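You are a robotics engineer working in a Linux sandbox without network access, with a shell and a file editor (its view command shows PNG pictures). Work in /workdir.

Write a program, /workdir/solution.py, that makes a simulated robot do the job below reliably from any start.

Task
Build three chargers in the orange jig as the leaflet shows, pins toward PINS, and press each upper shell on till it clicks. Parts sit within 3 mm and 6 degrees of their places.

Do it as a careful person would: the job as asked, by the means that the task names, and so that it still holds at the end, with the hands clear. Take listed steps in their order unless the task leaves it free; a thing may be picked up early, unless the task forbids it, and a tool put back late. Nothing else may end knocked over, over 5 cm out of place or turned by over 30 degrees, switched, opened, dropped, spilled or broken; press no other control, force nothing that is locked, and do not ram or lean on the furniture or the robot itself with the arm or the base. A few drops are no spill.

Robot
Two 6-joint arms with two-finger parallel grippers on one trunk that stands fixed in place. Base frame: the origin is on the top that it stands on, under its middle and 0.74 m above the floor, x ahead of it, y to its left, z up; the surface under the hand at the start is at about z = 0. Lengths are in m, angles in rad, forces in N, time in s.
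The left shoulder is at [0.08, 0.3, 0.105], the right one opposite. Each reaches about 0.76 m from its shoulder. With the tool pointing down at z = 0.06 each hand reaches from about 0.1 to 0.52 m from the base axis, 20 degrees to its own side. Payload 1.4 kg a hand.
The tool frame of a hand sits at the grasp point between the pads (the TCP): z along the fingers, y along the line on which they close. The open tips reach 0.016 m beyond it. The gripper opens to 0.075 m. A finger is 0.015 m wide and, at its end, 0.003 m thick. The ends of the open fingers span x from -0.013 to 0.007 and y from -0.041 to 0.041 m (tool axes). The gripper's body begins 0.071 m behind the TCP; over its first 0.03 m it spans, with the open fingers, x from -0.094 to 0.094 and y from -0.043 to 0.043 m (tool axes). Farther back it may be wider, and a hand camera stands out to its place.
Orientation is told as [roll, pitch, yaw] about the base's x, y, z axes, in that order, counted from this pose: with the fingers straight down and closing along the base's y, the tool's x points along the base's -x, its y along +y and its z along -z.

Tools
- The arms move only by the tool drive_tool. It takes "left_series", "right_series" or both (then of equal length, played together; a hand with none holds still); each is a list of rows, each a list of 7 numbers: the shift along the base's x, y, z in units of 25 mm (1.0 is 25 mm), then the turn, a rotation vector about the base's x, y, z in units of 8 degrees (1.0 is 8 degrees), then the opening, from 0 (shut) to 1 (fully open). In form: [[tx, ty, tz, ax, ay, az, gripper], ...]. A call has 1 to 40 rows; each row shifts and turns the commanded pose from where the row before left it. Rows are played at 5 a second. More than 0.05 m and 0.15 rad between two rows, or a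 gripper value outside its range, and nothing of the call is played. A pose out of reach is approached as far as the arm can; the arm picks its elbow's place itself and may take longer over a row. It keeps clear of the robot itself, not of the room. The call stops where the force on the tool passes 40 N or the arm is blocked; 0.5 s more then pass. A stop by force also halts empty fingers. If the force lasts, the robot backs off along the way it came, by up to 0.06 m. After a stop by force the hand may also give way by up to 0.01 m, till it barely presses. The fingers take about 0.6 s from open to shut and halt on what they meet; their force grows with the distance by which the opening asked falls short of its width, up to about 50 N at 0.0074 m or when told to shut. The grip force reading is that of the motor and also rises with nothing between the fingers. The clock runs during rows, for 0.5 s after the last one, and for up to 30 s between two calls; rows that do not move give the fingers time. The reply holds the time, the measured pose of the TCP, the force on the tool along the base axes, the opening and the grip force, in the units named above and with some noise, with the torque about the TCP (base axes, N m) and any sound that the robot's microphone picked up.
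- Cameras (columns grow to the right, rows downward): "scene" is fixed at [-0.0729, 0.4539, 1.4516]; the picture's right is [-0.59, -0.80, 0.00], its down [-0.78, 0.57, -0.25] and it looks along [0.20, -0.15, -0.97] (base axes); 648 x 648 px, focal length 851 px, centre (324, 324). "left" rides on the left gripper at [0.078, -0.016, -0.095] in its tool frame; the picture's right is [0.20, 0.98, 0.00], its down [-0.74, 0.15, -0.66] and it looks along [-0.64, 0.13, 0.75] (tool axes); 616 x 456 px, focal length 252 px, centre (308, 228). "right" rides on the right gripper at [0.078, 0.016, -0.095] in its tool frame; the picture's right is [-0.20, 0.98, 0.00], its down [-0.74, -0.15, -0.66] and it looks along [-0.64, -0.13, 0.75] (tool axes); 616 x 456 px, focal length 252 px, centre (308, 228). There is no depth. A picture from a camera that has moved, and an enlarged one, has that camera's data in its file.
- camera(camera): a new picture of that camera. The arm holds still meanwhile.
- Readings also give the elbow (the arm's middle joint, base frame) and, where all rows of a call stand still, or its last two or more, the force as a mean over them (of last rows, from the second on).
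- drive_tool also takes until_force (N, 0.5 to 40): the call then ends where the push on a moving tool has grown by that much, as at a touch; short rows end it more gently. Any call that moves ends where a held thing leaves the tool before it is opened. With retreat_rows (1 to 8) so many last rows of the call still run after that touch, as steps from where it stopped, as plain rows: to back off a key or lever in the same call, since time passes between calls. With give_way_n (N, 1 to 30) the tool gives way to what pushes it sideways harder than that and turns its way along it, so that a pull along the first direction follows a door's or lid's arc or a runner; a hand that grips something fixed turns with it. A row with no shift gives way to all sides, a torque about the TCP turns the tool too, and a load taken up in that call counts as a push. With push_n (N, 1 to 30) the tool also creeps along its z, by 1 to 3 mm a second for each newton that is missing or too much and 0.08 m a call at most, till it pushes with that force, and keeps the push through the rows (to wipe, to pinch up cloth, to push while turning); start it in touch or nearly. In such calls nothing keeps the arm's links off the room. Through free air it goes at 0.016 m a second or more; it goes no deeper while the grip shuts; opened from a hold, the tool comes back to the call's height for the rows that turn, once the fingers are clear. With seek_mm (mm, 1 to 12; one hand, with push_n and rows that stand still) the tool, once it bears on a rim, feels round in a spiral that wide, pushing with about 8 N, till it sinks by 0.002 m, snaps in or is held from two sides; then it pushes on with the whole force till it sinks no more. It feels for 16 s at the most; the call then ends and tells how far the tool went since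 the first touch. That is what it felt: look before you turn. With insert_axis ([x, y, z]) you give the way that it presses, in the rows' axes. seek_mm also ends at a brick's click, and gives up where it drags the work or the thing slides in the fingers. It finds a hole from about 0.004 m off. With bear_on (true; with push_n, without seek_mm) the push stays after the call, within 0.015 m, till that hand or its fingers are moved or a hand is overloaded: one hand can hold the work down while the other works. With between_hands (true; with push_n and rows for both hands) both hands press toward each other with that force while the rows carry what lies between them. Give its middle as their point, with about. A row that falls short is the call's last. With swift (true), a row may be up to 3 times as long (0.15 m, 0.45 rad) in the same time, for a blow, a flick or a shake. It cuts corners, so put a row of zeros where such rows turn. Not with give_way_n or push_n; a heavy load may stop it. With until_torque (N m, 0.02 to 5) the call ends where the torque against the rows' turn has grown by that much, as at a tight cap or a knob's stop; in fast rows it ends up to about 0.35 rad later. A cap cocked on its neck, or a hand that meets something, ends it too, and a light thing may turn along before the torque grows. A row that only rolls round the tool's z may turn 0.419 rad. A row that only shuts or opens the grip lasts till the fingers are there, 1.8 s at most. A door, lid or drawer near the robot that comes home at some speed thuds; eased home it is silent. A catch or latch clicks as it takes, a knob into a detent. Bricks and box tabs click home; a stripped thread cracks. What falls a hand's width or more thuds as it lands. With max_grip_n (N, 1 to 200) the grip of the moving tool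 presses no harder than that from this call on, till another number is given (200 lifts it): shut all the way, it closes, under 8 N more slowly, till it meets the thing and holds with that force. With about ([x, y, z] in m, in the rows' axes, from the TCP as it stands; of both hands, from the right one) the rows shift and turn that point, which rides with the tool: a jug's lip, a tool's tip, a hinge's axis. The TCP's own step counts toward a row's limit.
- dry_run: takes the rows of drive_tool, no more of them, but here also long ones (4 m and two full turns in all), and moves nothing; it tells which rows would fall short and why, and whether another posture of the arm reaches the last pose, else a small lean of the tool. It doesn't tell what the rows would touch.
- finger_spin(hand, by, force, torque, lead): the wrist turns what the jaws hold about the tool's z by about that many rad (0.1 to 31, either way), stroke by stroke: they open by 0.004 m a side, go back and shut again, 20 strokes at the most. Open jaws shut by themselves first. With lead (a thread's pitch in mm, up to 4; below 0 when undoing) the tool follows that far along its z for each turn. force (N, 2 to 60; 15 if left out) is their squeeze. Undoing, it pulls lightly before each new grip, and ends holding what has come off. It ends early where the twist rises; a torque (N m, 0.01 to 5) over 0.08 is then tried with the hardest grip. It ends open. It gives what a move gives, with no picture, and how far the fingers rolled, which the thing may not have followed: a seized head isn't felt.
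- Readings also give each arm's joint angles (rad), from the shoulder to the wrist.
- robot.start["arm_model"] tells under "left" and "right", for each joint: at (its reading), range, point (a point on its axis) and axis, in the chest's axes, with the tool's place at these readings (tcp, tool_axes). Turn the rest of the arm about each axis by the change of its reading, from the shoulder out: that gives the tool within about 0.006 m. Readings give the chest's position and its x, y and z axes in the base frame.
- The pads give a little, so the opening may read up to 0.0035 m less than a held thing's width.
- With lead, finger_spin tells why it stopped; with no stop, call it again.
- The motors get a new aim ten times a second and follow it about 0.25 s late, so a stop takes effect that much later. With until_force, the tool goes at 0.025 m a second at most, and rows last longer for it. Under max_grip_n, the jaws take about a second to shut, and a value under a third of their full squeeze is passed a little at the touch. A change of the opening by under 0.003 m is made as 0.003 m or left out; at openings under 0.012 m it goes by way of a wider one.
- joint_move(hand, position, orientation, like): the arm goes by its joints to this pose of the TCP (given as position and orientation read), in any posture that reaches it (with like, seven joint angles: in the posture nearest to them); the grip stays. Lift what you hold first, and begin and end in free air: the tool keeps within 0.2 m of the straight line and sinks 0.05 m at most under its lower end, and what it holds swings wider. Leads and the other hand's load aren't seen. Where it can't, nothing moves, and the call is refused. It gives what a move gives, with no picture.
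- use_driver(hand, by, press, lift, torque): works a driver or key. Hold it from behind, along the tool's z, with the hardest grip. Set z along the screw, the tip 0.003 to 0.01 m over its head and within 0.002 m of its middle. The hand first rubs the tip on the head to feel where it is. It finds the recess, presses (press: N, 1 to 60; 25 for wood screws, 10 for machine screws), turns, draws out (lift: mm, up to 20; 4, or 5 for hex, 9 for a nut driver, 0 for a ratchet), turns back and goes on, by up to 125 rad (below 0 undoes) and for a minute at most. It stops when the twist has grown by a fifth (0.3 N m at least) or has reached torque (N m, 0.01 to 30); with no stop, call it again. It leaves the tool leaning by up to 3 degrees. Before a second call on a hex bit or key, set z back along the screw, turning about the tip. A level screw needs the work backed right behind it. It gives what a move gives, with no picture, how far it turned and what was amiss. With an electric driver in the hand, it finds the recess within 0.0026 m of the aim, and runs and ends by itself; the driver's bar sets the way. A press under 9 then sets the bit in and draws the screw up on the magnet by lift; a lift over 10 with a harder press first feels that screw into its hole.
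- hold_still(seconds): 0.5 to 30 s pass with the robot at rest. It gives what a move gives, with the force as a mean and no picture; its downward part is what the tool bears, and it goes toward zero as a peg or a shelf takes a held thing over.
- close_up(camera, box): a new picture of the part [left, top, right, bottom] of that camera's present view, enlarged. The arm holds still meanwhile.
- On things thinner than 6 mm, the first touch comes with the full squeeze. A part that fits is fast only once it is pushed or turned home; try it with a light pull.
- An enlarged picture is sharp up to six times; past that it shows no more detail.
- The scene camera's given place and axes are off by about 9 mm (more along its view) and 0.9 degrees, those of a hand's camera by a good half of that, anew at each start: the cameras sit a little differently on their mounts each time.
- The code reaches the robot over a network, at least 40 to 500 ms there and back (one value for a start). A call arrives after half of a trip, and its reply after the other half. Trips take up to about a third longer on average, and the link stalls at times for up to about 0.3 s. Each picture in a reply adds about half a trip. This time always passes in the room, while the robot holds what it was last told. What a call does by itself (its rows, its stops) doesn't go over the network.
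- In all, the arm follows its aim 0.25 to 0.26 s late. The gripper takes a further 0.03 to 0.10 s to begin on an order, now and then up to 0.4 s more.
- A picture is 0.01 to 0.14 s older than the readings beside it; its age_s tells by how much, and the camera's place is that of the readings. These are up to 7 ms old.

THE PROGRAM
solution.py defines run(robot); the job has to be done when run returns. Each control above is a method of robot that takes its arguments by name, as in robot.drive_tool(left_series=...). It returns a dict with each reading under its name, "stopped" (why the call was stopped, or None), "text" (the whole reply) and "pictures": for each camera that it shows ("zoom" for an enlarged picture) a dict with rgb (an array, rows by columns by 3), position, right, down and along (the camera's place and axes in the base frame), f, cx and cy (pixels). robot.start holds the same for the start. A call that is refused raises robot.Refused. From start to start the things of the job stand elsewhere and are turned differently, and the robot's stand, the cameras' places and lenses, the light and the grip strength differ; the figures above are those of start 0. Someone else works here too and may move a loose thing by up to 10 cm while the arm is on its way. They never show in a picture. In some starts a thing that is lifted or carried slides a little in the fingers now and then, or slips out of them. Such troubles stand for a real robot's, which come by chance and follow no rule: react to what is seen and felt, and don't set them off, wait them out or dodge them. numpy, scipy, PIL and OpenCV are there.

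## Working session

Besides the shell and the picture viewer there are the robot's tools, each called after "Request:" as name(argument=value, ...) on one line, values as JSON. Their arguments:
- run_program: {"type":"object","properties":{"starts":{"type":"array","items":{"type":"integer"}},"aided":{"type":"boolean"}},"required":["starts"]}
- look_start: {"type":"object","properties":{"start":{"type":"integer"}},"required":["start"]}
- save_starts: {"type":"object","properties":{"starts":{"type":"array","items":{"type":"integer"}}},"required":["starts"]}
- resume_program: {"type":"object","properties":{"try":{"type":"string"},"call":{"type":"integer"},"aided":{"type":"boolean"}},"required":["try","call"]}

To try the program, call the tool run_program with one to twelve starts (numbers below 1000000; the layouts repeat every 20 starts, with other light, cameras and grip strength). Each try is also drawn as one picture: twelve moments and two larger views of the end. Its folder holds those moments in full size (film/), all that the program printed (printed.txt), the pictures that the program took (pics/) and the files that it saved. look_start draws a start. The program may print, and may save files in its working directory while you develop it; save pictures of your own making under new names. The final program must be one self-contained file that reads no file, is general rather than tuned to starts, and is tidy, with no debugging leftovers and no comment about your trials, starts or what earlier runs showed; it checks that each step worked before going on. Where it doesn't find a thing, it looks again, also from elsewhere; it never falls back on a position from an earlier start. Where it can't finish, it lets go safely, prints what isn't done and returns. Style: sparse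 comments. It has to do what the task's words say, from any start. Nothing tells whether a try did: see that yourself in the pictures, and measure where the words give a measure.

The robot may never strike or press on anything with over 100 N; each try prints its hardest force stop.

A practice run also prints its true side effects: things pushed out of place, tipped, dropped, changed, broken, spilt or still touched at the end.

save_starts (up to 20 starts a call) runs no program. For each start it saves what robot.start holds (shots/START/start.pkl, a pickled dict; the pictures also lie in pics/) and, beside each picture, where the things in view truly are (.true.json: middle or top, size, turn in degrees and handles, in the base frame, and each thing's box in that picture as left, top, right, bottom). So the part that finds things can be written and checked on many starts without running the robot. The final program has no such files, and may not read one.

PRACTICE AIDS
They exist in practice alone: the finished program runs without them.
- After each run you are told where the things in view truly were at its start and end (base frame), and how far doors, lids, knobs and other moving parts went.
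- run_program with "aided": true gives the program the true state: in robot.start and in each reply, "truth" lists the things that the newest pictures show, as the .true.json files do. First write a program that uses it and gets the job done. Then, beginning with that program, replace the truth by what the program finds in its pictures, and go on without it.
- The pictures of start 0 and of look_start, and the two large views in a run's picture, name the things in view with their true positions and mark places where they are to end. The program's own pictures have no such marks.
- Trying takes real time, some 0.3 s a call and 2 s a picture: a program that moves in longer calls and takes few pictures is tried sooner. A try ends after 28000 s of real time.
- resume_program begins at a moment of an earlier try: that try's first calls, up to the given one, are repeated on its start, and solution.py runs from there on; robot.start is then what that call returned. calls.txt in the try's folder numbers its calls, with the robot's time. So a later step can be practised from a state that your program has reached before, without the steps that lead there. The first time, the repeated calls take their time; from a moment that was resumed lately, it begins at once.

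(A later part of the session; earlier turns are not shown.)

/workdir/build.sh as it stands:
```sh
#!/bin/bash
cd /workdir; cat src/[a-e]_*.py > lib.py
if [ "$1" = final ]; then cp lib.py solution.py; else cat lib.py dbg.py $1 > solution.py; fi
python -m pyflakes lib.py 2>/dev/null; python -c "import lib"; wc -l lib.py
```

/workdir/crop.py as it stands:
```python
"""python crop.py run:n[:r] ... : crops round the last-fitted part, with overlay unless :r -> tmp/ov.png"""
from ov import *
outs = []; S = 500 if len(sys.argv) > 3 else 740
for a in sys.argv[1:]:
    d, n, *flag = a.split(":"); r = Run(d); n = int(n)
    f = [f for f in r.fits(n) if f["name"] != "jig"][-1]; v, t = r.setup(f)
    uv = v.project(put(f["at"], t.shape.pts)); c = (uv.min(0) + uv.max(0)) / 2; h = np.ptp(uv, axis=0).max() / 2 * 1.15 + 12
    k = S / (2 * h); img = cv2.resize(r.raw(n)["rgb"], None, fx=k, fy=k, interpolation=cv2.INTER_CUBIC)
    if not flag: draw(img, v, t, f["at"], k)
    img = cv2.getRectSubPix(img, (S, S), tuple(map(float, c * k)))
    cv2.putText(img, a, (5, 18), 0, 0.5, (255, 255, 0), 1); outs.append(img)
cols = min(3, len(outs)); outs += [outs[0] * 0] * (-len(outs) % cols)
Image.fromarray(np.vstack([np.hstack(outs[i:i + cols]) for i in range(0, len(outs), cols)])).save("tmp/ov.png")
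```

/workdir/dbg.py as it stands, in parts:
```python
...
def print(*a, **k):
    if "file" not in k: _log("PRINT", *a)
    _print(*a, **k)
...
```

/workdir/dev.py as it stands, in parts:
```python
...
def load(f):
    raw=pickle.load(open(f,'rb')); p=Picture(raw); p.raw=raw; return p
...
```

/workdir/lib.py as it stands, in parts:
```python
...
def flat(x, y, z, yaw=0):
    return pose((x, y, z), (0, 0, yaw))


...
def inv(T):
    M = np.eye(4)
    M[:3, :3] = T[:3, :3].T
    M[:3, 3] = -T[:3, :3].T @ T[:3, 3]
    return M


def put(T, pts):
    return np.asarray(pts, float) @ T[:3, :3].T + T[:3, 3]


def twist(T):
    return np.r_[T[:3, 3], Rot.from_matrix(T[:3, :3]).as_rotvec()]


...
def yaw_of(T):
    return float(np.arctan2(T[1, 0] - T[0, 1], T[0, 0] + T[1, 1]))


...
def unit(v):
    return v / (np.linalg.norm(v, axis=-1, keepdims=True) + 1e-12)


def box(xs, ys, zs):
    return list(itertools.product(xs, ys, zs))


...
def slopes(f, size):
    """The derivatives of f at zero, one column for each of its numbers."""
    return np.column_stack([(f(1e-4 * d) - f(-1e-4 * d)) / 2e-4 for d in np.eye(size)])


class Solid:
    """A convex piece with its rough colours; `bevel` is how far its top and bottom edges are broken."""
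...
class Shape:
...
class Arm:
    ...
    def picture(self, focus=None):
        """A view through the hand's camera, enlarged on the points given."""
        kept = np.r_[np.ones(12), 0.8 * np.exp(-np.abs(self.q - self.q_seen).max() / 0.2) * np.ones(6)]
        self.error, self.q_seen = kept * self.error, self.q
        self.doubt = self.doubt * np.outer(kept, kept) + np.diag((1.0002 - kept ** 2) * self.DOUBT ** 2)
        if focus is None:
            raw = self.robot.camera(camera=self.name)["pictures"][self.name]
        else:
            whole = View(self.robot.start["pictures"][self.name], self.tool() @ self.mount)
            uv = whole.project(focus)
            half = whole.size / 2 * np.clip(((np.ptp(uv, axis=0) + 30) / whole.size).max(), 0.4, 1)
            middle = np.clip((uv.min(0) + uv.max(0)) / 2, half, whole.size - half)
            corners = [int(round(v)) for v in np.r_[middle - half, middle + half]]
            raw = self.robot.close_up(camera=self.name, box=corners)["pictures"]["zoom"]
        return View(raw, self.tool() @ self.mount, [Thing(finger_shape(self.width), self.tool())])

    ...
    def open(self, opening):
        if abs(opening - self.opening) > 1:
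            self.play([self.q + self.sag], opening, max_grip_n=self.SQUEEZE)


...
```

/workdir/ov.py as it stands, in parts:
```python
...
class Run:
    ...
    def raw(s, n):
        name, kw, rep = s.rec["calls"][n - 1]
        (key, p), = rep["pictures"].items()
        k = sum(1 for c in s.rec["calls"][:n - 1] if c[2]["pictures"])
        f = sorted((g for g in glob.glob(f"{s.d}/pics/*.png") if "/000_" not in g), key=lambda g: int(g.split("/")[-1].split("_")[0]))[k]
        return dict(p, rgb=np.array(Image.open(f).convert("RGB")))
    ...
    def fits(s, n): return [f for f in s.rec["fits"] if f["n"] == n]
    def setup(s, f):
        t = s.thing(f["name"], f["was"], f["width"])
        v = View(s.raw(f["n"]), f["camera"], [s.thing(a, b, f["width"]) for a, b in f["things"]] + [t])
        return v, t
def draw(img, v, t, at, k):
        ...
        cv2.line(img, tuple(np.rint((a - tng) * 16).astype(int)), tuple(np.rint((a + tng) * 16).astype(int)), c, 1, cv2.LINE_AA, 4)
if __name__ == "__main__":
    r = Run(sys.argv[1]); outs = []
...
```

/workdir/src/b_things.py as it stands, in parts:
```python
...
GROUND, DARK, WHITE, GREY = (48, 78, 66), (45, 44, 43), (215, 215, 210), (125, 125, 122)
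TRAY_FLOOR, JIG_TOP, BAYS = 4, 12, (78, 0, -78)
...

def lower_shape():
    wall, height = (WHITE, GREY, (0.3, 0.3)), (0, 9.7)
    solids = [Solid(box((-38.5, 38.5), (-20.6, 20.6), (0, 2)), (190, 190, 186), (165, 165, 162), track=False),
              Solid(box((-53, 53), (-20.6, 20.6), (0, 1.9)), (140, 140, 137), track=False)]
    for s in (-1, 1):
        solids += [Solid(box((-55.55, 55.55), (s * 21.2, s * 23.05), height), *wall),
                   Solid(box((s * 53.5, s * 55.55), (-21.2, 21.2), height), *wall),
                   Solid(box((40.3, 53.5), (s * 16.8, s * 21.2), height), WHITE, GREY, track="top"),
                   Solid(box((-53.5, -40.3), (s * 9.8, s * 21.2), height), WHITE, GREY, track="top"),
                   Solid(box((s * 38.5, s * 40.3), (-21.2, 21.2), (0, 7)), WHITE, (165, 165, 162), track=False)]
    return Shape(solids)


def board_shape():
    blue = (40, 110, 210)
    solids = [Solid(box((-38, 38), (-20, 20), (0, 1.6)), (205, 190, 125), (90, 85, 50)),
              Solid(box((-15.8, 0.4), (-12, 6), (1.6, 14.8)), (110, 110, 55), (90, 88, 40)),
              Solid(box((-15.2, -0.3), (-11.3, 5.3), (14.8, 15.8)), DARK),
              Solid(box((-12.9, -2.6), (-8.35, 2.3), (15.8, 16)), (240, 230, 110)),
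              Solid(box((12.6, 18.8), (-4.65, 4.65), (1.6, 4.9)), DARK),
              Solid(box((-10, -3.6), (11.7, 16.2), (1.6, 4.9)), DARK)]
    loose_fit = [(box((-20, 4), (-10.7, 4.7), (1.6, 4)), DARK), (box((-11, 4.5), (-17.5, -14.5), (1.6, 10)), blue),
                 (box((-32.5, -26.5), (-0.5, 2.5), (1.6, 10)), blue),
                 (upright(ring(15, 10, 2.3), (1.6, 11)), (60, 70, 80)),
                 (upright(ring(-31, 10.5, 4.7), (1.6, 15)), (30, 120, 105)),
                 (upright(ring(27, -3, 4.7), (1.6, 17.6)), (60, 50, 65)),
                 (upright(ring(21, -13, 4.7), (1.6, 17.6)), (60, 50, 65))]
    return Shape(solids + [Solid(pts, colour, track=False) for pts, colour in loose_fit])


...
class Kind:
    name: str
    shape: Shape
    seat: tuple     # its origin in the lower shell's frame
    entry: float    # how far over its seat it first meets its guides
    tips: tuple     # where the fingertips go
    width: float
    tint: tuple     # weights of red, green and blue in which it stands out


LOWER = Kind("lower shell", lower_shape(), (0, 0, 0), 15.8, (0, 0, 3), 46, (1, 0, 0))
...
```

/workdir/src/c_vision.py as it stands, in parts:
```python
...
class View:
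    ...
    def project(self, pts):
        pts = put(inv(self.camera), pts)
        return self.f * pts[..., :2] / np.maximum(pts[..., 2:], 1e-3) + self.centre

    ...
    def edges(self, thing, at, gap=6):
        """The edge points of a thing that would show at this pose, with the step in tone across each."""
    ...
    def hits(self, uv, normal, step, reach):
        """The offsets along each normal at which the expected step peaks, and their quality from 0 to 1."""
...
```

View /workdir/tmp/ov.png

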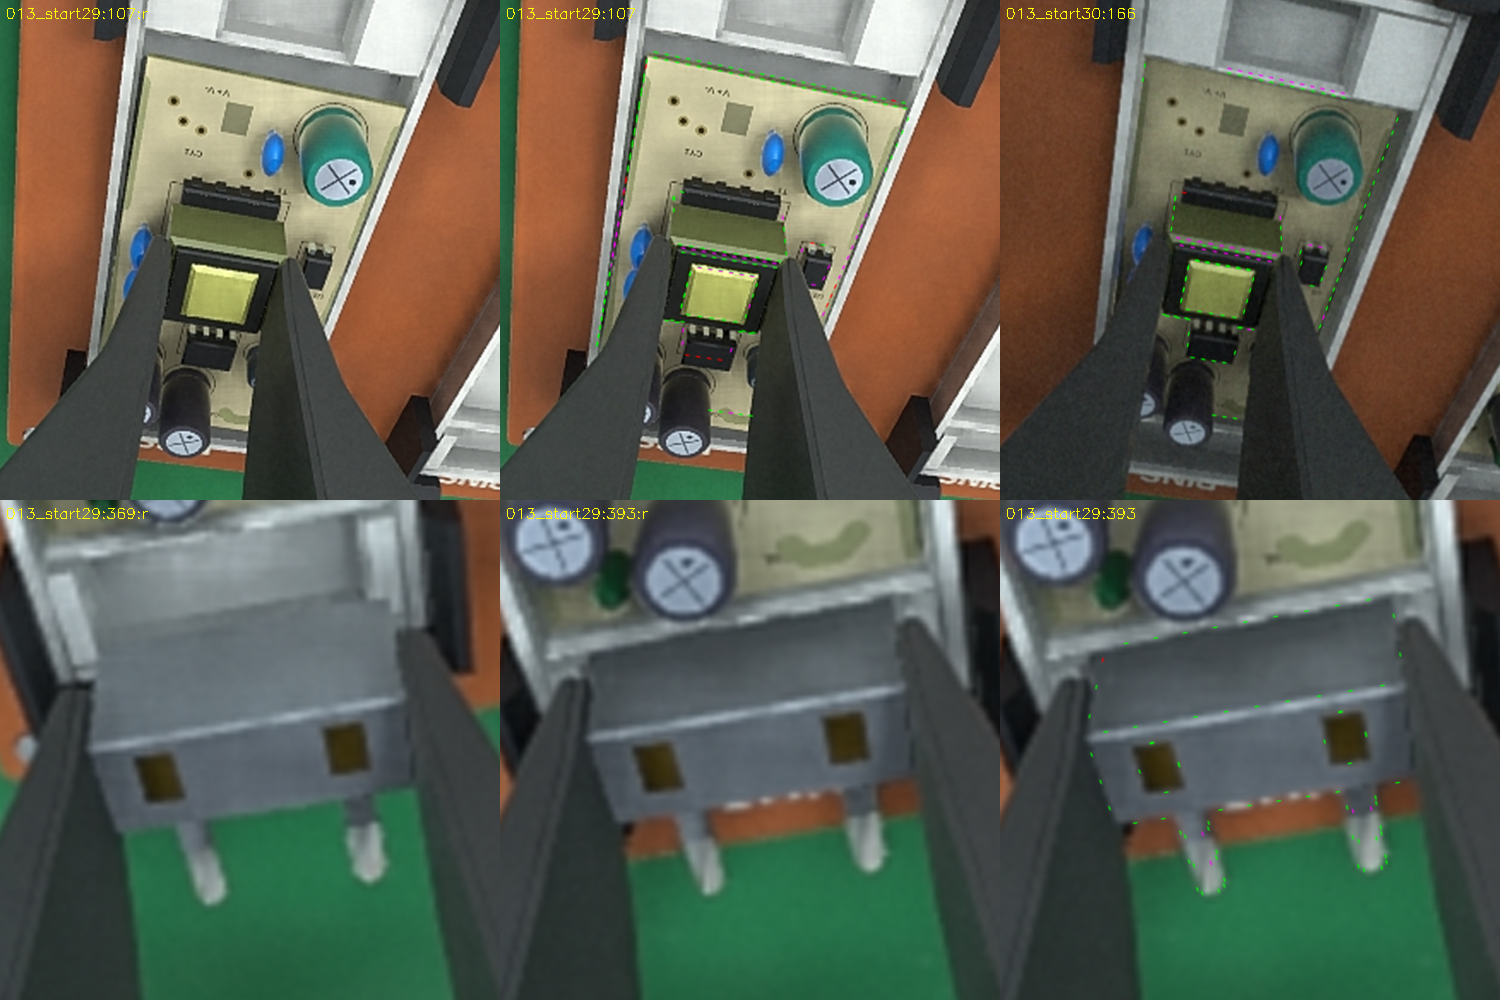

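```bash
cd /workdir && cat > res.py <<'EOF'
"""per-edge residuals, in mm along the picture normal (sign: + = toward lower image/right)"""
from ov import *
import collections
def table(samples, shape):
    acc = collections.defaultdict(list)
    for v, t, at in samples:
        pts, normal, step, edge = v.edges(t, at)
        if not len(pts): continue
        uv = v.project(put(at, pts)); off, q = v.hits(uv, normal, step, 5)
        like = q * np.exp(-0.5 * (off / 3) ** 2); k = like.argmax(1); o = off[np.arange(len(k)), k]; qq = q[np.arange(len(k)), k]
        J = slopes(lambda d: (v.project(put(at, pts + d)) * normal).sum(1), 3)
        for p, oo, q1, j in zip(pts, o, qq, J):
            a, b = shape.edges[:, :3], shape.edges[:, 3:6]; d = unit(b - a); tt = np.clip(((p - a) * d).sum(1), 0, np.linalg.norm(b - a, axis=1))
            e = np.linalg.norm(a + tt[:, None] * d - p, axis=1).argmin()
            ax = 1 if abs(d[e, 0]) > 0.7 else 0 if abs(d[e, 1]) > 0.7 else 1
            acc[e].append((oo / j[ax] if q1 > 0 else np.nan, ax, q1))
    for e, r in sorted(acc.items()):
        r = np.array(r)
        if len(r) > 2 * len(samples) * 0.5:
            g = r[~np.isnan(r[:, 0]), 0]
            if len(g): print(e, shape.edges[e, :3], shape.edges[e, 3:6], "xy"[int(r[0, 1])], f"n {len(r)/len(samples):.0f} found {len(g)/len(r):.2f} q {r[:,2].mean():.2f} med {np.median(g):+.2f} iqr {np.subtract(*np.percentile(g,[75,25])):.2f}")
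def lines(r): return open(r.d + "/log.txt").read().split("\n")
if __name__ == "__main__":
    runs = [Run(d) for d in sorted(glob.glob("runs/01[1-3]_*"))]
    S = []
    for r in runs:
        L = lines(r)
        for i, l in enumerate(L):
            if "SEATED True" in l and " fit #" in L[i - 1] and "lower shell" in L[i - 1]:
                n = int(l.split()[0]); f = r.fits(n)[-1]; v, t = r.setup(f); t.shape = LOWER.shape
                jig = [b for a, b in f["things"] if a == "jig"][0]
                rel = inv(jig) @ f["at"]; seat = jig @ flat(0, BAYS[np.abs(np.array(BAYS) - rel[1, 3]).argmin()], 0)
                fit = v.fit(t, seat, (0.5, 0.5, 0.01, 1e-4, 1e-4, 0.005)); free = v.fit(t, seat, (2, 2, 2, .03, .03, .03))
                print(r.d[-6:], n, twist(inv(seat) @ fit.at)[[0, 1, 5]] * [1, 1, 1e3], round(fit.share, 2), twist(inv(seat) @ free.at) * [1, 1, 1, 1e3, 1e3, 1e3], round(free.share, 2)) if len(S) % 3 == 0 else None
                S.append((v, t, fit.at))
    table(S, LOWER.shape)
EOF
python res.py
```

```text
tart27 40 [-0.3   0.05 -2.8 ] 0.68 [ -0.63  -0.23   1.35 -15.75   6.67  -2.58] 0.8
tart28 45 [ 0.51 -0.16  1.24] 0.89 [  0.16  -0.51   1.15 -20.4    5.66  -0.18] 0.9
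tart45 42 [0.15 0.12 2.44] 0.6 [ -0.24  -0.25   1.32 -10.38   6.71   2.65] 0.8
tart46 46 [0.46 0.19 3.83] 0.72 [  0.14  -0.04   1.3  -13.96   5.99   3.97] 0.84
tart28 64 [-0.32 -0.21 -0.8 ] 0.9 [ -0.69  -0.54   1.26 -21.9    6.11  -0.98] 0.92
tart29 61 [ 0.33 -0.35  0.43] 0.8 [ -0.01  -0.57   1.05 -16.78   5.3   -1.46] 0.85
tart30 65 [ 0.01 -0.17 -3.57] 0.68 [ -0.38  -0.37   1.26 -11.69   5.08  -2.05] 0.82
tart45 59 [0.31 0.02 0.05] 0.59 [ -0.13  -0.41   1.48 -14.22   7.04  -0.57] 0.84
tart46 80 [ 0.51 -0.11  0.02] 0.86 [  0.19  -0.45   1.22 -23.9    7.2   -0.91] 0.9
5 [-55.55 -23.05   9.7 ] [ 55.55 -23.05   9.7 ] y n 49 found 1.00 q 1.00 med -0.28 iqr 0.14
7 [-55.55 -21.2    0.  ] [ 55.55 -21.2    0.  ] y n 1 found 1.00 q 0.65 med +0.35 iqr 0.15
9 [-55.55 -21.2    9.7 ] [ 55.55 -21.2    9.7 ] y n 18 found 1.00 q 0.65 med -0.28 iqr 0.25
13 [-55.55 -21.2    0.  ] [-55.55  21.2    0.  ] x n 21 found 1.00 q 1.00 med -0.04 iqr 0.04
14 [-55.55 -21.2    9.7 ] [-55.55  21.2    9.7 ] x n 25 found 1.00 q 0.97 med -0.04 iqr 0.08
22 [-53.5 -21.2   9.7] [-53.5  21.2   9.7] x n 13 found 1.00 q 1.00 med -0.09 iqr 0.45
26 [ 40.3 -16.8   9.7] [ 53.5 -16.8   9.7] y n 3 found 1.00 q 0.97 med +0.24 iqr 0.33
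30 [-53.5  -9.8   9.7] [-40.3  -9.8   9.7] y n 8 found 1.00 q 0.93 med +0.09 iqr 0.13
36 [-55.55  21.2    0.  ] [55.55 21.2   0.  ] y n 33 found 0.87 q 0.47 med -0.64 iqr 1.29
37 [-55.55  21.2    9.7 ] [55.55 21.2   9.7 ] y n 35 found 1.00 q 0.88 med +0.16 iqr 0.12
41 [-55.55  23.05   9.7 ] [55.55 23.05  9.7 ] y n 50 found 1.00 q 1.00 med +0.10 iqr 0.12
46 [ 53.5 -21.2   9.7] [53.5 21.2  9.7] x n 13 found 1.00 q 0.97 med -1.45 iqr 0.10
54 [ 55.55 -21.2    9.7 ] [55.55 21.2   9.7 ] x n 17 found 1.00 q 1.00 med +0.59 iqr 0.18
57 [40.3 16.8  9.7] [53.5 16.8  9.7] y n 3 found 1.00 q 0.86 med -0.99 iqr 0.37
61 [-53.5   9.8   9.7] [-40.3   9.8   9.7] y n 8 found 1.00 q 0.97 med +0.47 iqr 0.15
```

```bash
cd /workdir && python crop.py 013_start29:61:r 013_start29:$(grep -m2 "best.*lower shell 0.9./2" runs/013_start29/log.txt | tail -1 | awk '{print $1}'):r; python - <<'EOF'
import json
t=json.load(open('shots/0/pics/000_scene.true.json'))
for x in (t if isinstance(t,list) else t.get('things',t))[:6]: print(x)
EOF
```

```text
{'name': 'lower shell', 'centre': [0.164, 0.524, 0.009], 'size': [0.046, 0.111, 0.01], 'yaw': -107.0, 'tilt': 0, 'foot_top_z': [0.004, 0.014], 'box': [187, 416, 233, 487]}
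{'name': 'charger board', 'centre': [0.277, 0.491, 0.013], 'size': [0.04, 0.076, 0.018], 'yaw': -107.0, 'tilt': 0, 'foot_top_z': [0.004, 0.022], 'box': [172, 363, 207, 411]}
{'name': 'pin block', 'centre': [0.378, 0.016, 0.014], 'size': [0.032, 0.031, 0.02], 'yaw': -88.0, 'tilt': 0, 'foot_top_z': [0.004, 0.024], 'box': [364, 180, 386, 203]}
{'name': 'port block', 'centre': [0.345, 0.471, 0.014], 'size': [0.018, 0.014, 0.02], 'yaw': -107.0, 'tilt': 0, 'foot_top_z': [0.004, 0.024], 'box': [169, 342, 183, 353]}
{'name': 'heat shield', 'centre': [0.444, 0.018, 0.013], 'size': [0.04, 0.024, 0.017], 'yaw': -88.0, 'tilt': 0, 'foot_top_z': [0.004, 0.021], 'box': [339, 151, 364, 176]}
{'name': 'lower shell', 'centre': [0.185, 0.597, 0.009], 'size': [0.046, 0.111, 0.01], 'yaw': -107.0, 'tilt': 0, 'foot_top_z': [0.004, 0.014], 'box': [144, 431, 190, 503]}
```

View /workdir/tmp/ov.png

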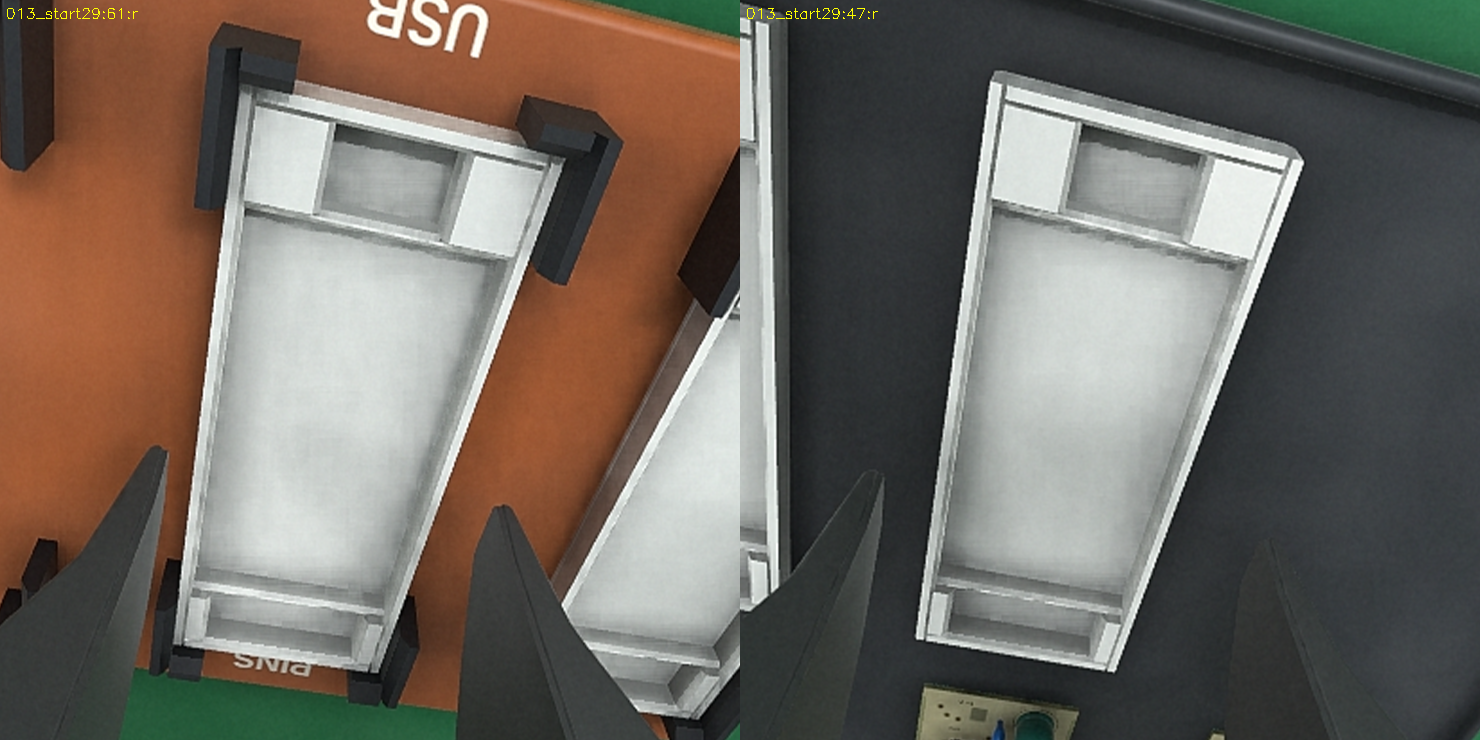

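```bash
cd /workdir && python - <<'EOF'
s=open('src/b_things.py').read()
a=s.index("def lower_shape"); b=s.index("def board_shape")
s=s[:a]+'''def lower_shape():
    wall, height = (WHITE, GREY, (0.2, 0.2)), (0, 10)
    solids = [Solid(box((-53.5, 53.5), (-21.3, 21.3), (0, 2)), GREY, track=False)]
    for s in (-1, 1):
        solids += [Solid(box((-55.6, 55.6), (s * 21.3, s * 23.15), height), *wall),
                   Solid(box((s * 53.2, s * 55.6), (-21.3, 21.3), height), *wall),
                   Solid(box((40.3, 53.2), (s * 16.8, s * 21.3), height), WHITE, GREY, track="top"),
                   Solid(box((-53.2, -40.3), (s * 9.8, s * 21.3), height), WHITE, GREY, track="top"),
                   Solid(box((s * 38.8, s * 40.3), (-21.3, 21.3), height), WHITE, GREY, track="top")]
    return Shape(solids)


'''+s[b:]
open('src/b_things.py','w').write(s)
EOF
./build.sh; python res.py
```

```text
1060 lib.py
tart27 40 [-0.27 -0.05 -1.57] 0.72 [-0.28  0.57 -0.67 89.31  5.51  4.76] 0.71
tart28 45 [-0.23 -0.27  0.6 ] 0.61 [ 0.68  0.47 -1.31 89.05 -1.22  6.66] 0.75
tart45 42 [ 0.16 -0.07  3.21] 0.67 [ 0.2   0.66 -1.07 92.52  4.85  8.98] 0.67
tart46 46 [0.39 0.12 4.48] 0.76 [ 0.45  0.59 -0.78 63.14  1.33  8.48] 0.73
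tart28 64 [-0.4  -0.3  -0.31] 0.73 [-0.2   0.42 -1.2  89.21 -2.16  5.28] 0.77
tart29 61 [ 0.24 -0.44 -0.73] 0.72 [ 0.41  0.06 -0.95 64.04 -0.92  3.61] 0.72
tart30 65 [ 0.05 -0.24 -1.16] 0.69 [-0.05  0.35 -0.5  92.32  3.59  4.27] 0.68
tart45 59 [ 0.32 -0.17  0.67] 0.68 [ 0.37  0.55 -1.08 87.43  4.53  6.61] 0.67
tart46 80 [-0.83 -0.21 -0.24] 0.69 [ 0.03  0.48 -1.02 78.61 -9.8  -0.1 ] 0.62
5 [-55.6  -23.15  10.  ] [ 55.6  -23.15  10.  ] y n 50 found 1.00 q 1.00 med -0.07 iqr 0.10
9 [-55.6 -21.3  10. ] [ 55.6 -21.3  10. ] y n 37 found 1.00 q 0.83 med -0.10 iqr 0.13
13 [-55.6 -21.3   0. ] [-55.6  21.3   0. ] x n 20 found 0.73 q 0.73 med +0.07 iqr 0.09
14 [-55.6 -21.3  10. ] [-55.6  21.3  10. ] x n 23 found 1.00 q 0.97 med -0.02 iqr 0.06
22 [-53.2 -21.3  10. ] [-53.2  21.3  10. ] x n 13 found 1.00 q 0.99 med -0.12 iqr 1.08
26 [ 40.3 -16.8  10. ] [ 53.2 -16.8  10. ] y n 3 found 1.00 q 0.97 med +0.36 iqr 0.23
30 [-53.2  -9.8  10. ] [-40.3  -9.8  10. ] y n 8 found 1.00 q 0.92 med +0.19 iqr 0.06
32 [-40.3 -21.3  10. ] [-40.3  21.3  10. ] x n 11 found 0.97 q 0.71 med -0.38 iqr 0.49
35 [-38.8 -21.3  10. ] [-38.8  21.3  10. ] x n 25 found 0.96 q 0.94 med -0.72 iqr 0.77
41 [-55.6  21.3  10. ] [55.6 21.3 10. ] y n 36 found 1.00 q 0.88 med +0.03 iqr 0.08
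45 [-55.6   23.15  10.  ] [55.6  23.15 10.  ] y n 51 found 1.00 q 1.00 med -0.01 iqr 0.11
50 [ 53.2 -21.3  10. ] [53.2 21.3 10. ] x n 13 found 1.00 q 1.00 med -1.45 iqr 1.22
58 [ 55.6 -21.3  10. ] [55.6 21.3 10. ] x n 17 found 1.00 q 1.00 med +0.28 iqr 1.19
61 [40.3 16.8 10. ] [53.2 16.8 10. ] y n 3 found 1.00 q 0.86 med -0.97 iqr 0.25
65 [-53.2   9.8  10. ] [-40.3   9.8  10. ] y n 8 found 1.00 q 0.96 med +0.54 iqr 0.05
68 [ 38.8 -21.3  10. ] [38.8 21.3 10. ] x n 18 found 0.58 q 0.53 med -1.80 iqr 3.37
71 [ 40.3 -21.3  10. ] [40.3 21.3 10. ] x n 14 found 1.00 q 0.92 med -2.19 iqr 1.20
```

```bash
cd /workdir && python - <<'EOF'
s=open('src/b_things.py').read()
a=s.index("def lower_shape"); b=s.index("def board_shape")
s=s[:a]+'''def lower_shape():
    wall, height = (WHITE, GREY, (0.2, 0.2)), (0, 10)
    solids = [Solid(box((-53.5, 53.5), (-21.3, 21.3), (0, 2)), GREY, track=False)]
    for s in (-1, 1):
        solids += [Solid(box((-55.6, 55.6), (s * 21.3, s * 23.15), height), *wall),
                   Solid(box((s * 52.5, s * 55.6), (-21.3, 21.3), height), *wall),
                   Solid(box((40.3, 52.5), (s * 16.2, s * 21.3), height), WHITE, GREY, track="top"),
                   Solid(box((-52.5, -40.3), (s * 10, s * 21.3), height), WHITE, GREY, track="top"),
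                   Solid(box((s * 38.8, s * 40.3), (-21.3, 21.3), (0, 7.8)), WHITE, GREY, track="top")]
    return Shape(solids)


'''+s[b:]
open('src/b_things.py','w').write(s)
EOF
./build.sh; python res.py; python - <<'EOF'
from ov import *
r=Run("013_start29"); f=r.fits(61)[-1]; v,t=r.setup(f)
jig = [b for a, b in f["things"] if a == "jig"][0]; seat=jig@flat(0,0,0)
at=v.fit(t, seat, (0.5, 0.5, 0.01, 1e-4, 1e-4, 0.005)).at
k=5; img=cv2.resize(r.raw(61)["rgb"],None,fx=k,fy=k,interpolation=cv2.INTER_CUBIC); draw(img,v,t,at,k)
o=[cv2.getRectSubPix(img,(1100,450),tuple(map(float,v.project(put(at,[x,0,10]))*k))) for x in (-45,45)]
Image.fromarray(np.vstack(o)).save("tmp/ov.png")
EOF
```

```text
1060 lib.py
tart27 40 [-0.29 -0.06 -3.64] 0.8 [-0.43 -0.13  0.18 -5.91  8.12 -2.99] 0.8
tart28 45 [ 0.43 -0.3  -2.89] 0.78 [ 0.41 -0.3  -0.1  -1.83  3.69 -2.77] 0.82
tart45 42 [ 0.11 -0.09  0.02] 0.78 [-0.   -0.12  0.05 -2.81  7.    0.88] 0.82
tart46 46 [0.39 0.12 2.6 ] 0.83 [ 0.32  0.06  0.08 -7.75  5.4   2.87] 0.85
tart28 64 [-0.41 -0.32 -3.81] 0.8 [-0.5  -0.39  0.05 -8.58  6.1  -3.26] 0.84
tart29 61 [ 0.13 -0.45 -3.77] 0.82 [ 0.26 -0.43 -0.37 -2.62 -0.74 -4.12] 0.83
tart30 65 [-0.07 -0.22 -1.51] 0.79 [-0.04 -0.25 -0.17 -7.07  0.91 -2.5 ] 0.83
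tart45 59 [ 0.26 -0.19 -2.43] 0.8 [ 0.18 -0.22  0.06 -1.94  4.63 -1.92] 0.83
tart46 80 [ 0.41 -0.23 -3.28] 0.8 [ 0.44 -0.19 -0.32 -1.68  2.38 -4.01] 0.82
5 [-55.6  -23.15  10.  ] [ 55.6  -23.15  10.  ] y n 49 found 1.00 q 1.00 med -0.08 iqr 0.13
9 [-55.6 -21.3  10. ] [ 55.6 -21.3  10. ] y n 37 found 1.00 q 0.84 med -0.09 iqr 0.20
13 [-55.6 -21.3   0. ] [-55.6  21.3   0. ] x n 21 found 1.00 q 1.00 med +0.09 iqr 0.07
14 [-55.6 -21.3  10. ] [-55.6  21.3  10. ] x n 25 found 1.00 q 0.97 med +0.02 iqr 0.07
22 [-52.5 -21.3  10. ] [-52.5  21.3  10. ] x n 13 found 0.60 q 0.60 med -0.80 iqr 0.10
26 [ 40.3 -16.2  10. ] [ 52.5 -16.2  10. ] y n 3 found 1.00 q 0.98 med -0.07 iqr 0.12
30 [-52.5 -10.   10. ] [-40.3 -10.   10. ] y n 8 found 1.00 q 0.95 med +0.25 iqr 0.56
32 [-40.3 -21.3   7.8] [-40.3  21.3   7.8] x n 12 found 1.00 q 0.91 med -0.66 iqr 0.07
35 [-38.8 -21.3   7.8] [-38.8  21.3   7.8] x n 25 found 1.00 q 0.95 med -0.30 iqr 0.32
41 [-55.6  21.3  10. ] [55.6 21.3 10. ] y n 36 found 1.00 q 0.88 med +0.04 iqr 0.14
45 [-55.6   23.15  10.  ] [55.6  23.15 10.  ] y n 51 found 1.00 q 1.00 med +0.01 iqr 0.23
50 [ 52.5 -21.3  10. ] [52.5 21.3 10. ] x n 13 found 1.00 q 1.00 med -0.79 iqr 0.13
58 [ 55.6 -21.3  10. ] [55.6 21.3 10. ] x n 17 found 1.00 q 1.00 med +0.22 iqr 0.12
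61 [40.3 16.2 10. ] [52.5 16.2 10. ] y n 3 found 1.00 q 0.88 med -0.27 iqr 0.21
65 [-52.5  10.   10. ] [-40.3  10.   10. ] y n 8 found 1.00 q 0.96 med +0.24 iqr 0.04
68 [ 38.8 -21.3   7.8] [38.8 21.3  7.8] x n 18 found 1.00 q 1.00 med -1.21 iqr 0.12
71 [ 40.3 -21.3   7.8] [40.3 21.3  7.8] x n 17 found 1.00 q 0.95 med -0.32 iqr 0.24
```

View /workdir/tmp/ov.png

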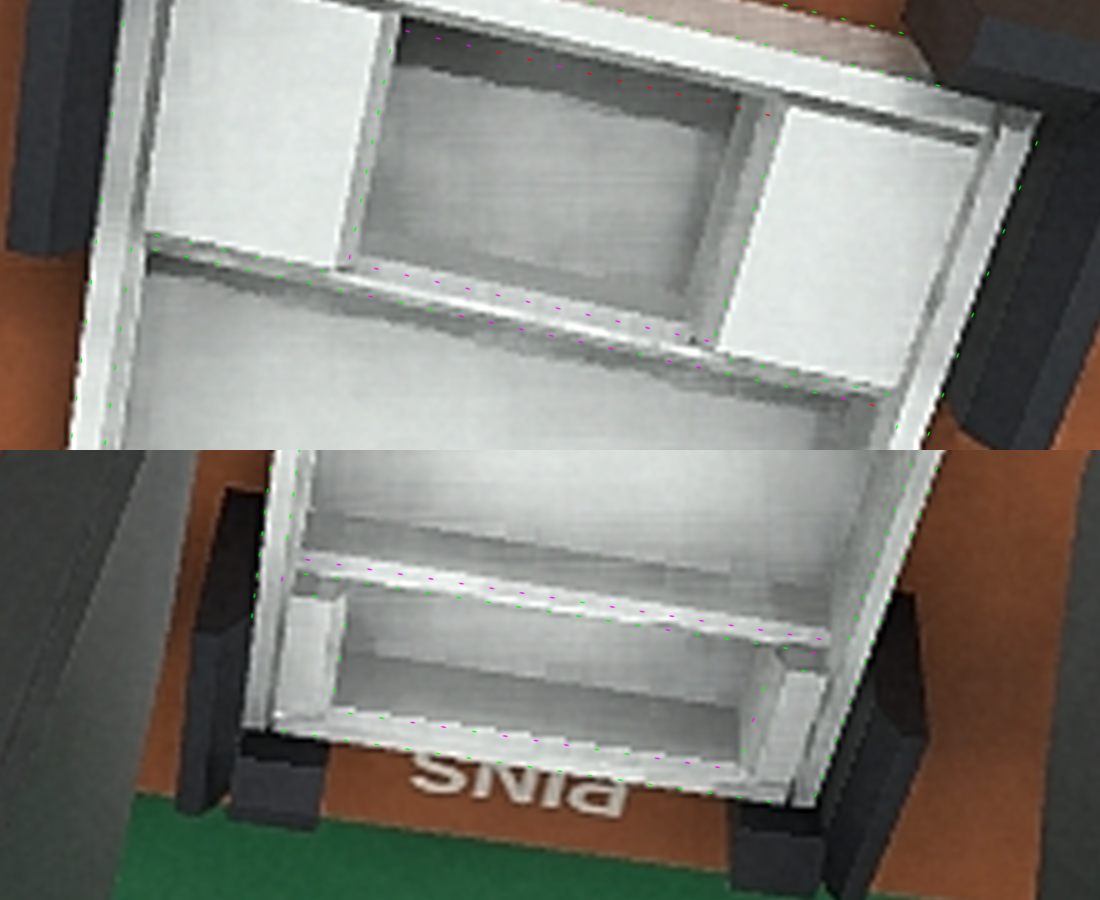

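```bash
cd /workdir && python - <<'EOF'
s=open('src/b_things.py').read()
s=s.replace("Solid(box((s * 52.5, s * 55.6)","Solid(box((s * 53.2, s * 55.6)").replace('(0, 7.8)), WHITE, GREY, track="top")','(0, 7.8)), WHITE, GREY, track=False)').replace("40.3, 52.5","40.3, 53.2").replace("-52.5, -40.3","-53.2, -40.3")
open('src/b_things.py','w').write(s)
EOF
./build.sh; cat > res2.py <<'EOF'
from res import *
name = sys.argv[1]; S = []; D = []
for d in sorted(glob.glob(sys.argv[2] if len(sys.argv) > 2 else "runs/01[1-3]_*")):
    r = Run(d)
    for f in r.rec["fits"]:
        if f["name"] == name and f["how"] == "best" and r.rec["calls"][f["n"] - 1][0] == "close_up" and f["share"] > 0.6 and f["width"] > KINDS[name].width + 10:
            v, t = r.setup(f); fit = v.fit(t, flat(*f["at"][:3, 3], yaw_of(f["at"])), (3, 3, 3, 0.003, 0.003, 0.05)); S.append((v, t, fit.at))
            free = v.fit(t, fit.at, (3, 3, 3, 0.03, 0.03, 0.05)); D.append(np.r_[fit.at[2, 3] - f["was"][2, 3], fit.share, twist(inv(fit.at) @ free.at) * [1, 1, 1, 1e3, 1e3, 1e3]])
print(len(S), np.median(D, 0), np.std(D, 0)); table(S, KINDS[name].shape)
k = 5; o = []
for v, t, at in (S[0], S[len(S) // 2]):
    img = cv2.resize(np.clip(v.smooth, 0, 255).astype(np.uint8), None, fx=k, fy=k, interpolation=cv2.INTER_CUBIC); draw(img, v, t, at, k)
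    for sol in t.shape.solids:
        if not sol.edges:
            for p in v.project(put(at, sol.pts[sol.pts[:, 2] > sol.pts[:, 2].max() - 0.1])): cv2.circle(img, tuple(np.rint((p + .5) * k - .5).astype(int)), 2, (255, 0, 0), -1)
    uv = v.project(put(at, t.shape.pts)); h = int(np.ptp(uv, axis=0).max() * k * 1.1)
    o.append(cv2.resize(cv2.getRectSubPix(img, (h * 3 // 4, h), tuple(map(float, (uv.min(0) + uv.max(0)) / 2 * k))), (750, 1000), interpolation=cv2.INTER_AREA))
Image.fromarray(np.hstack(o)).save("tmp/ov.png")
EOF
python res2.py board
```

```text
1060 lib.py
31 [ 0.03  0.77  0.06  0.05 -0.08  4.64 -0.54  0.04] [0.86 0.04 0.07 0.04 0.1  3.45 1.54 0.43]
1 [-38. -20.   0.] [-38.  20.   0.] x n 25 found 1.00 q 1.00 med +0.53 iqr 0.08
2 [-38.  -20.    1.6] [-38.   20.    1.6] x n 26 found 1.00 q 0.99 med +0.01 iqr 0.05
4 [-38. -20.   0.] [ 38. -20.   0.] y n 5 found 1.00 q 1.00 med -0.04 iqr 0.06
5 [-38.  -20.    1.6] [ 38.  -20.    1.6] y n 29 found 1.00 q 1.00 med -0.05 iqr 0.07
7 [-38.  20.   0.] [38. 20.  0.] y n 2 found 1.00 q 0.84 med -0.79 iqr 0.09
9 [-38.   20.    1.6] [38.  20.   1.6] y n 38 found 1.00 q 1.00 med +0.07 iqr 0.08
10 [ 38.  -20.    1.6] [38.  20.   1.6] x n 10 found 0.99 q 0.98 med -0.00 iqr 0.09
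12 [-15.8 -12.    1.6] [-15.8 -12.   14.8] y n 3 found 0.98 q 0.90 med -0.20 iqr 1.17
14 [-15.8 -12.   14.8] [-15.8   6.   14.8] x n 11 found 1.00 q 1.00 med +0.78 iqr 0.09
15 [-15.8   6.    1.6] [-15.8   6.   14.8] y n 3 found 1.00 q 0.96 med +0.19 iqr 0.97
17 [-15.8 -12.   14.8] [  0.4 -12.   14.8] y n 8 found 1.00 q 0.96 med +0.79 iqr 0.11
21 [-15.8   6.   14.8] [ 0.4  6.  14.8] y n 8 found 1.00 q 0.85 med -0.05 iqr 0.81
22 [  0.4 -12.   14.8] [ 0.4  6.  14.8] x n 10 found 1.00 q 1.00 med -0.40 iqr 0.07
25 [-15.2 -11.3  14.8] [-15.2   5.3  14.8] x n 10 found 1.00 q 1.00 med +0.17 iqr 0.10
26 [-15.2 -11.3  15.8] [-15.2   5.3  15.8] x n 10 found 1.00 q 1.00 med -0.37 iqr 0.10
28 [-15.2 -11.3  14.8] [ -0.3 -11.3  14.8] y n 7 found 1.00 q 1.00 med +0.09 iqr 0.09
29 [-15.2 -11.3  15.8] [ -0.3 -11.3  15.8] y n 8 found 1.00 q 0.98 med +0.05 iqr 0.09
33 [-15.2   5.3  15.8] [-0.3  5.3 15.8] y n 8 found 1.00 q 1.00 med -0.27 iqr 0.09
34 [ -0.3 -11.3  15.8] [-0.3  5.3 15.8] x n 10 found 1.00 q 1.00 med -0.35 iqr 0.07
37 [-12.9   -8.35  15.8 ] [-12.9   2.3  15.8] x n 6 found 1.00 q 1.00 med +0.12 iqr 0.05
38 [-12.9   -8.35  16.  ] [-12.9   2.3  16. ] x n 6 found 1.00 q 1.00 med +0.00 iqr 0.05
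40 [-12.9   -8.35  15.8 ] [-2.6  -8.35 15.8 ] y n 5 found 1.00 q 1.00 med -0.05 iqr 0.08
41 [-12.9   -8.35  16.  ] [-2.6  -8.35 16.  ] y n 5 found 1.00 q 1.00 med -0.07 iqr 0.07
45 [-12.9   2.3  16. ] [-2.6  2.3 16. ] y n 5 found 1.00 q 1.00 med +0.02 iqr 0.11
46 [-2.6  -8.35 16.  ] [-2.6  2.3 16. ] x n 6 found 1.00 q 1.00 med +0.13 iqr 0.14
49 [12.6  -4.65  1.6 ] [12.6   4.65  1.6 ] x n 4 found 1.00 q 0.98 med +0.53 iqr 0.30
52 [12.6  -4.65  1.6 ] [18.8  -4.65  1.6 ] y n 2 found 1.00 q 0.98 med +0.15 iqr 0.11
53 [12.6  -4.65  4.9 ] [18.8  -4.65  4.9 ] y n 2 found 0.98 q 0.97 med -0.11 iqr 0.08
57 [12.6   4.65  4.9 ] [18.8   4.65  4.9 ] y n 2 found 1.00 q 1.00 med +0.12 iqr 0.14
58 [18.8  -4.65  4.9 ] [18.8   4.65  4.9 ] x n 4 found 1.00 q 0.97 med +0.01 iqr 0.12
61 [-10.   11.7   1.6] [-10.   16.2   1.6] x n 2 found 1.00 q 0.98 med +0.29 iqr 0.16
64 [-10.   11.7   1.6] [-3.6 11.7  1.6] y n 3 found 1.00 q 1.00 med +0.42 iqr 0.39
65 [-10.   11.7   4.9] [-3.6 11.7  4.9] y n 3 found 1.00 q 1.00 med -0.13 iqr 0.15
69 [-10.   16.2   4.9] [-3.6 16.2  4.9] y n 3 found 1.00 q 1.00 med +0.15 iqr 0.08
70 [-3.6 11.7  4.9] [-3.6 16.2  4.9] x n 2 found 1.00 q 1.00 med -0.05 iqr 0.06
```

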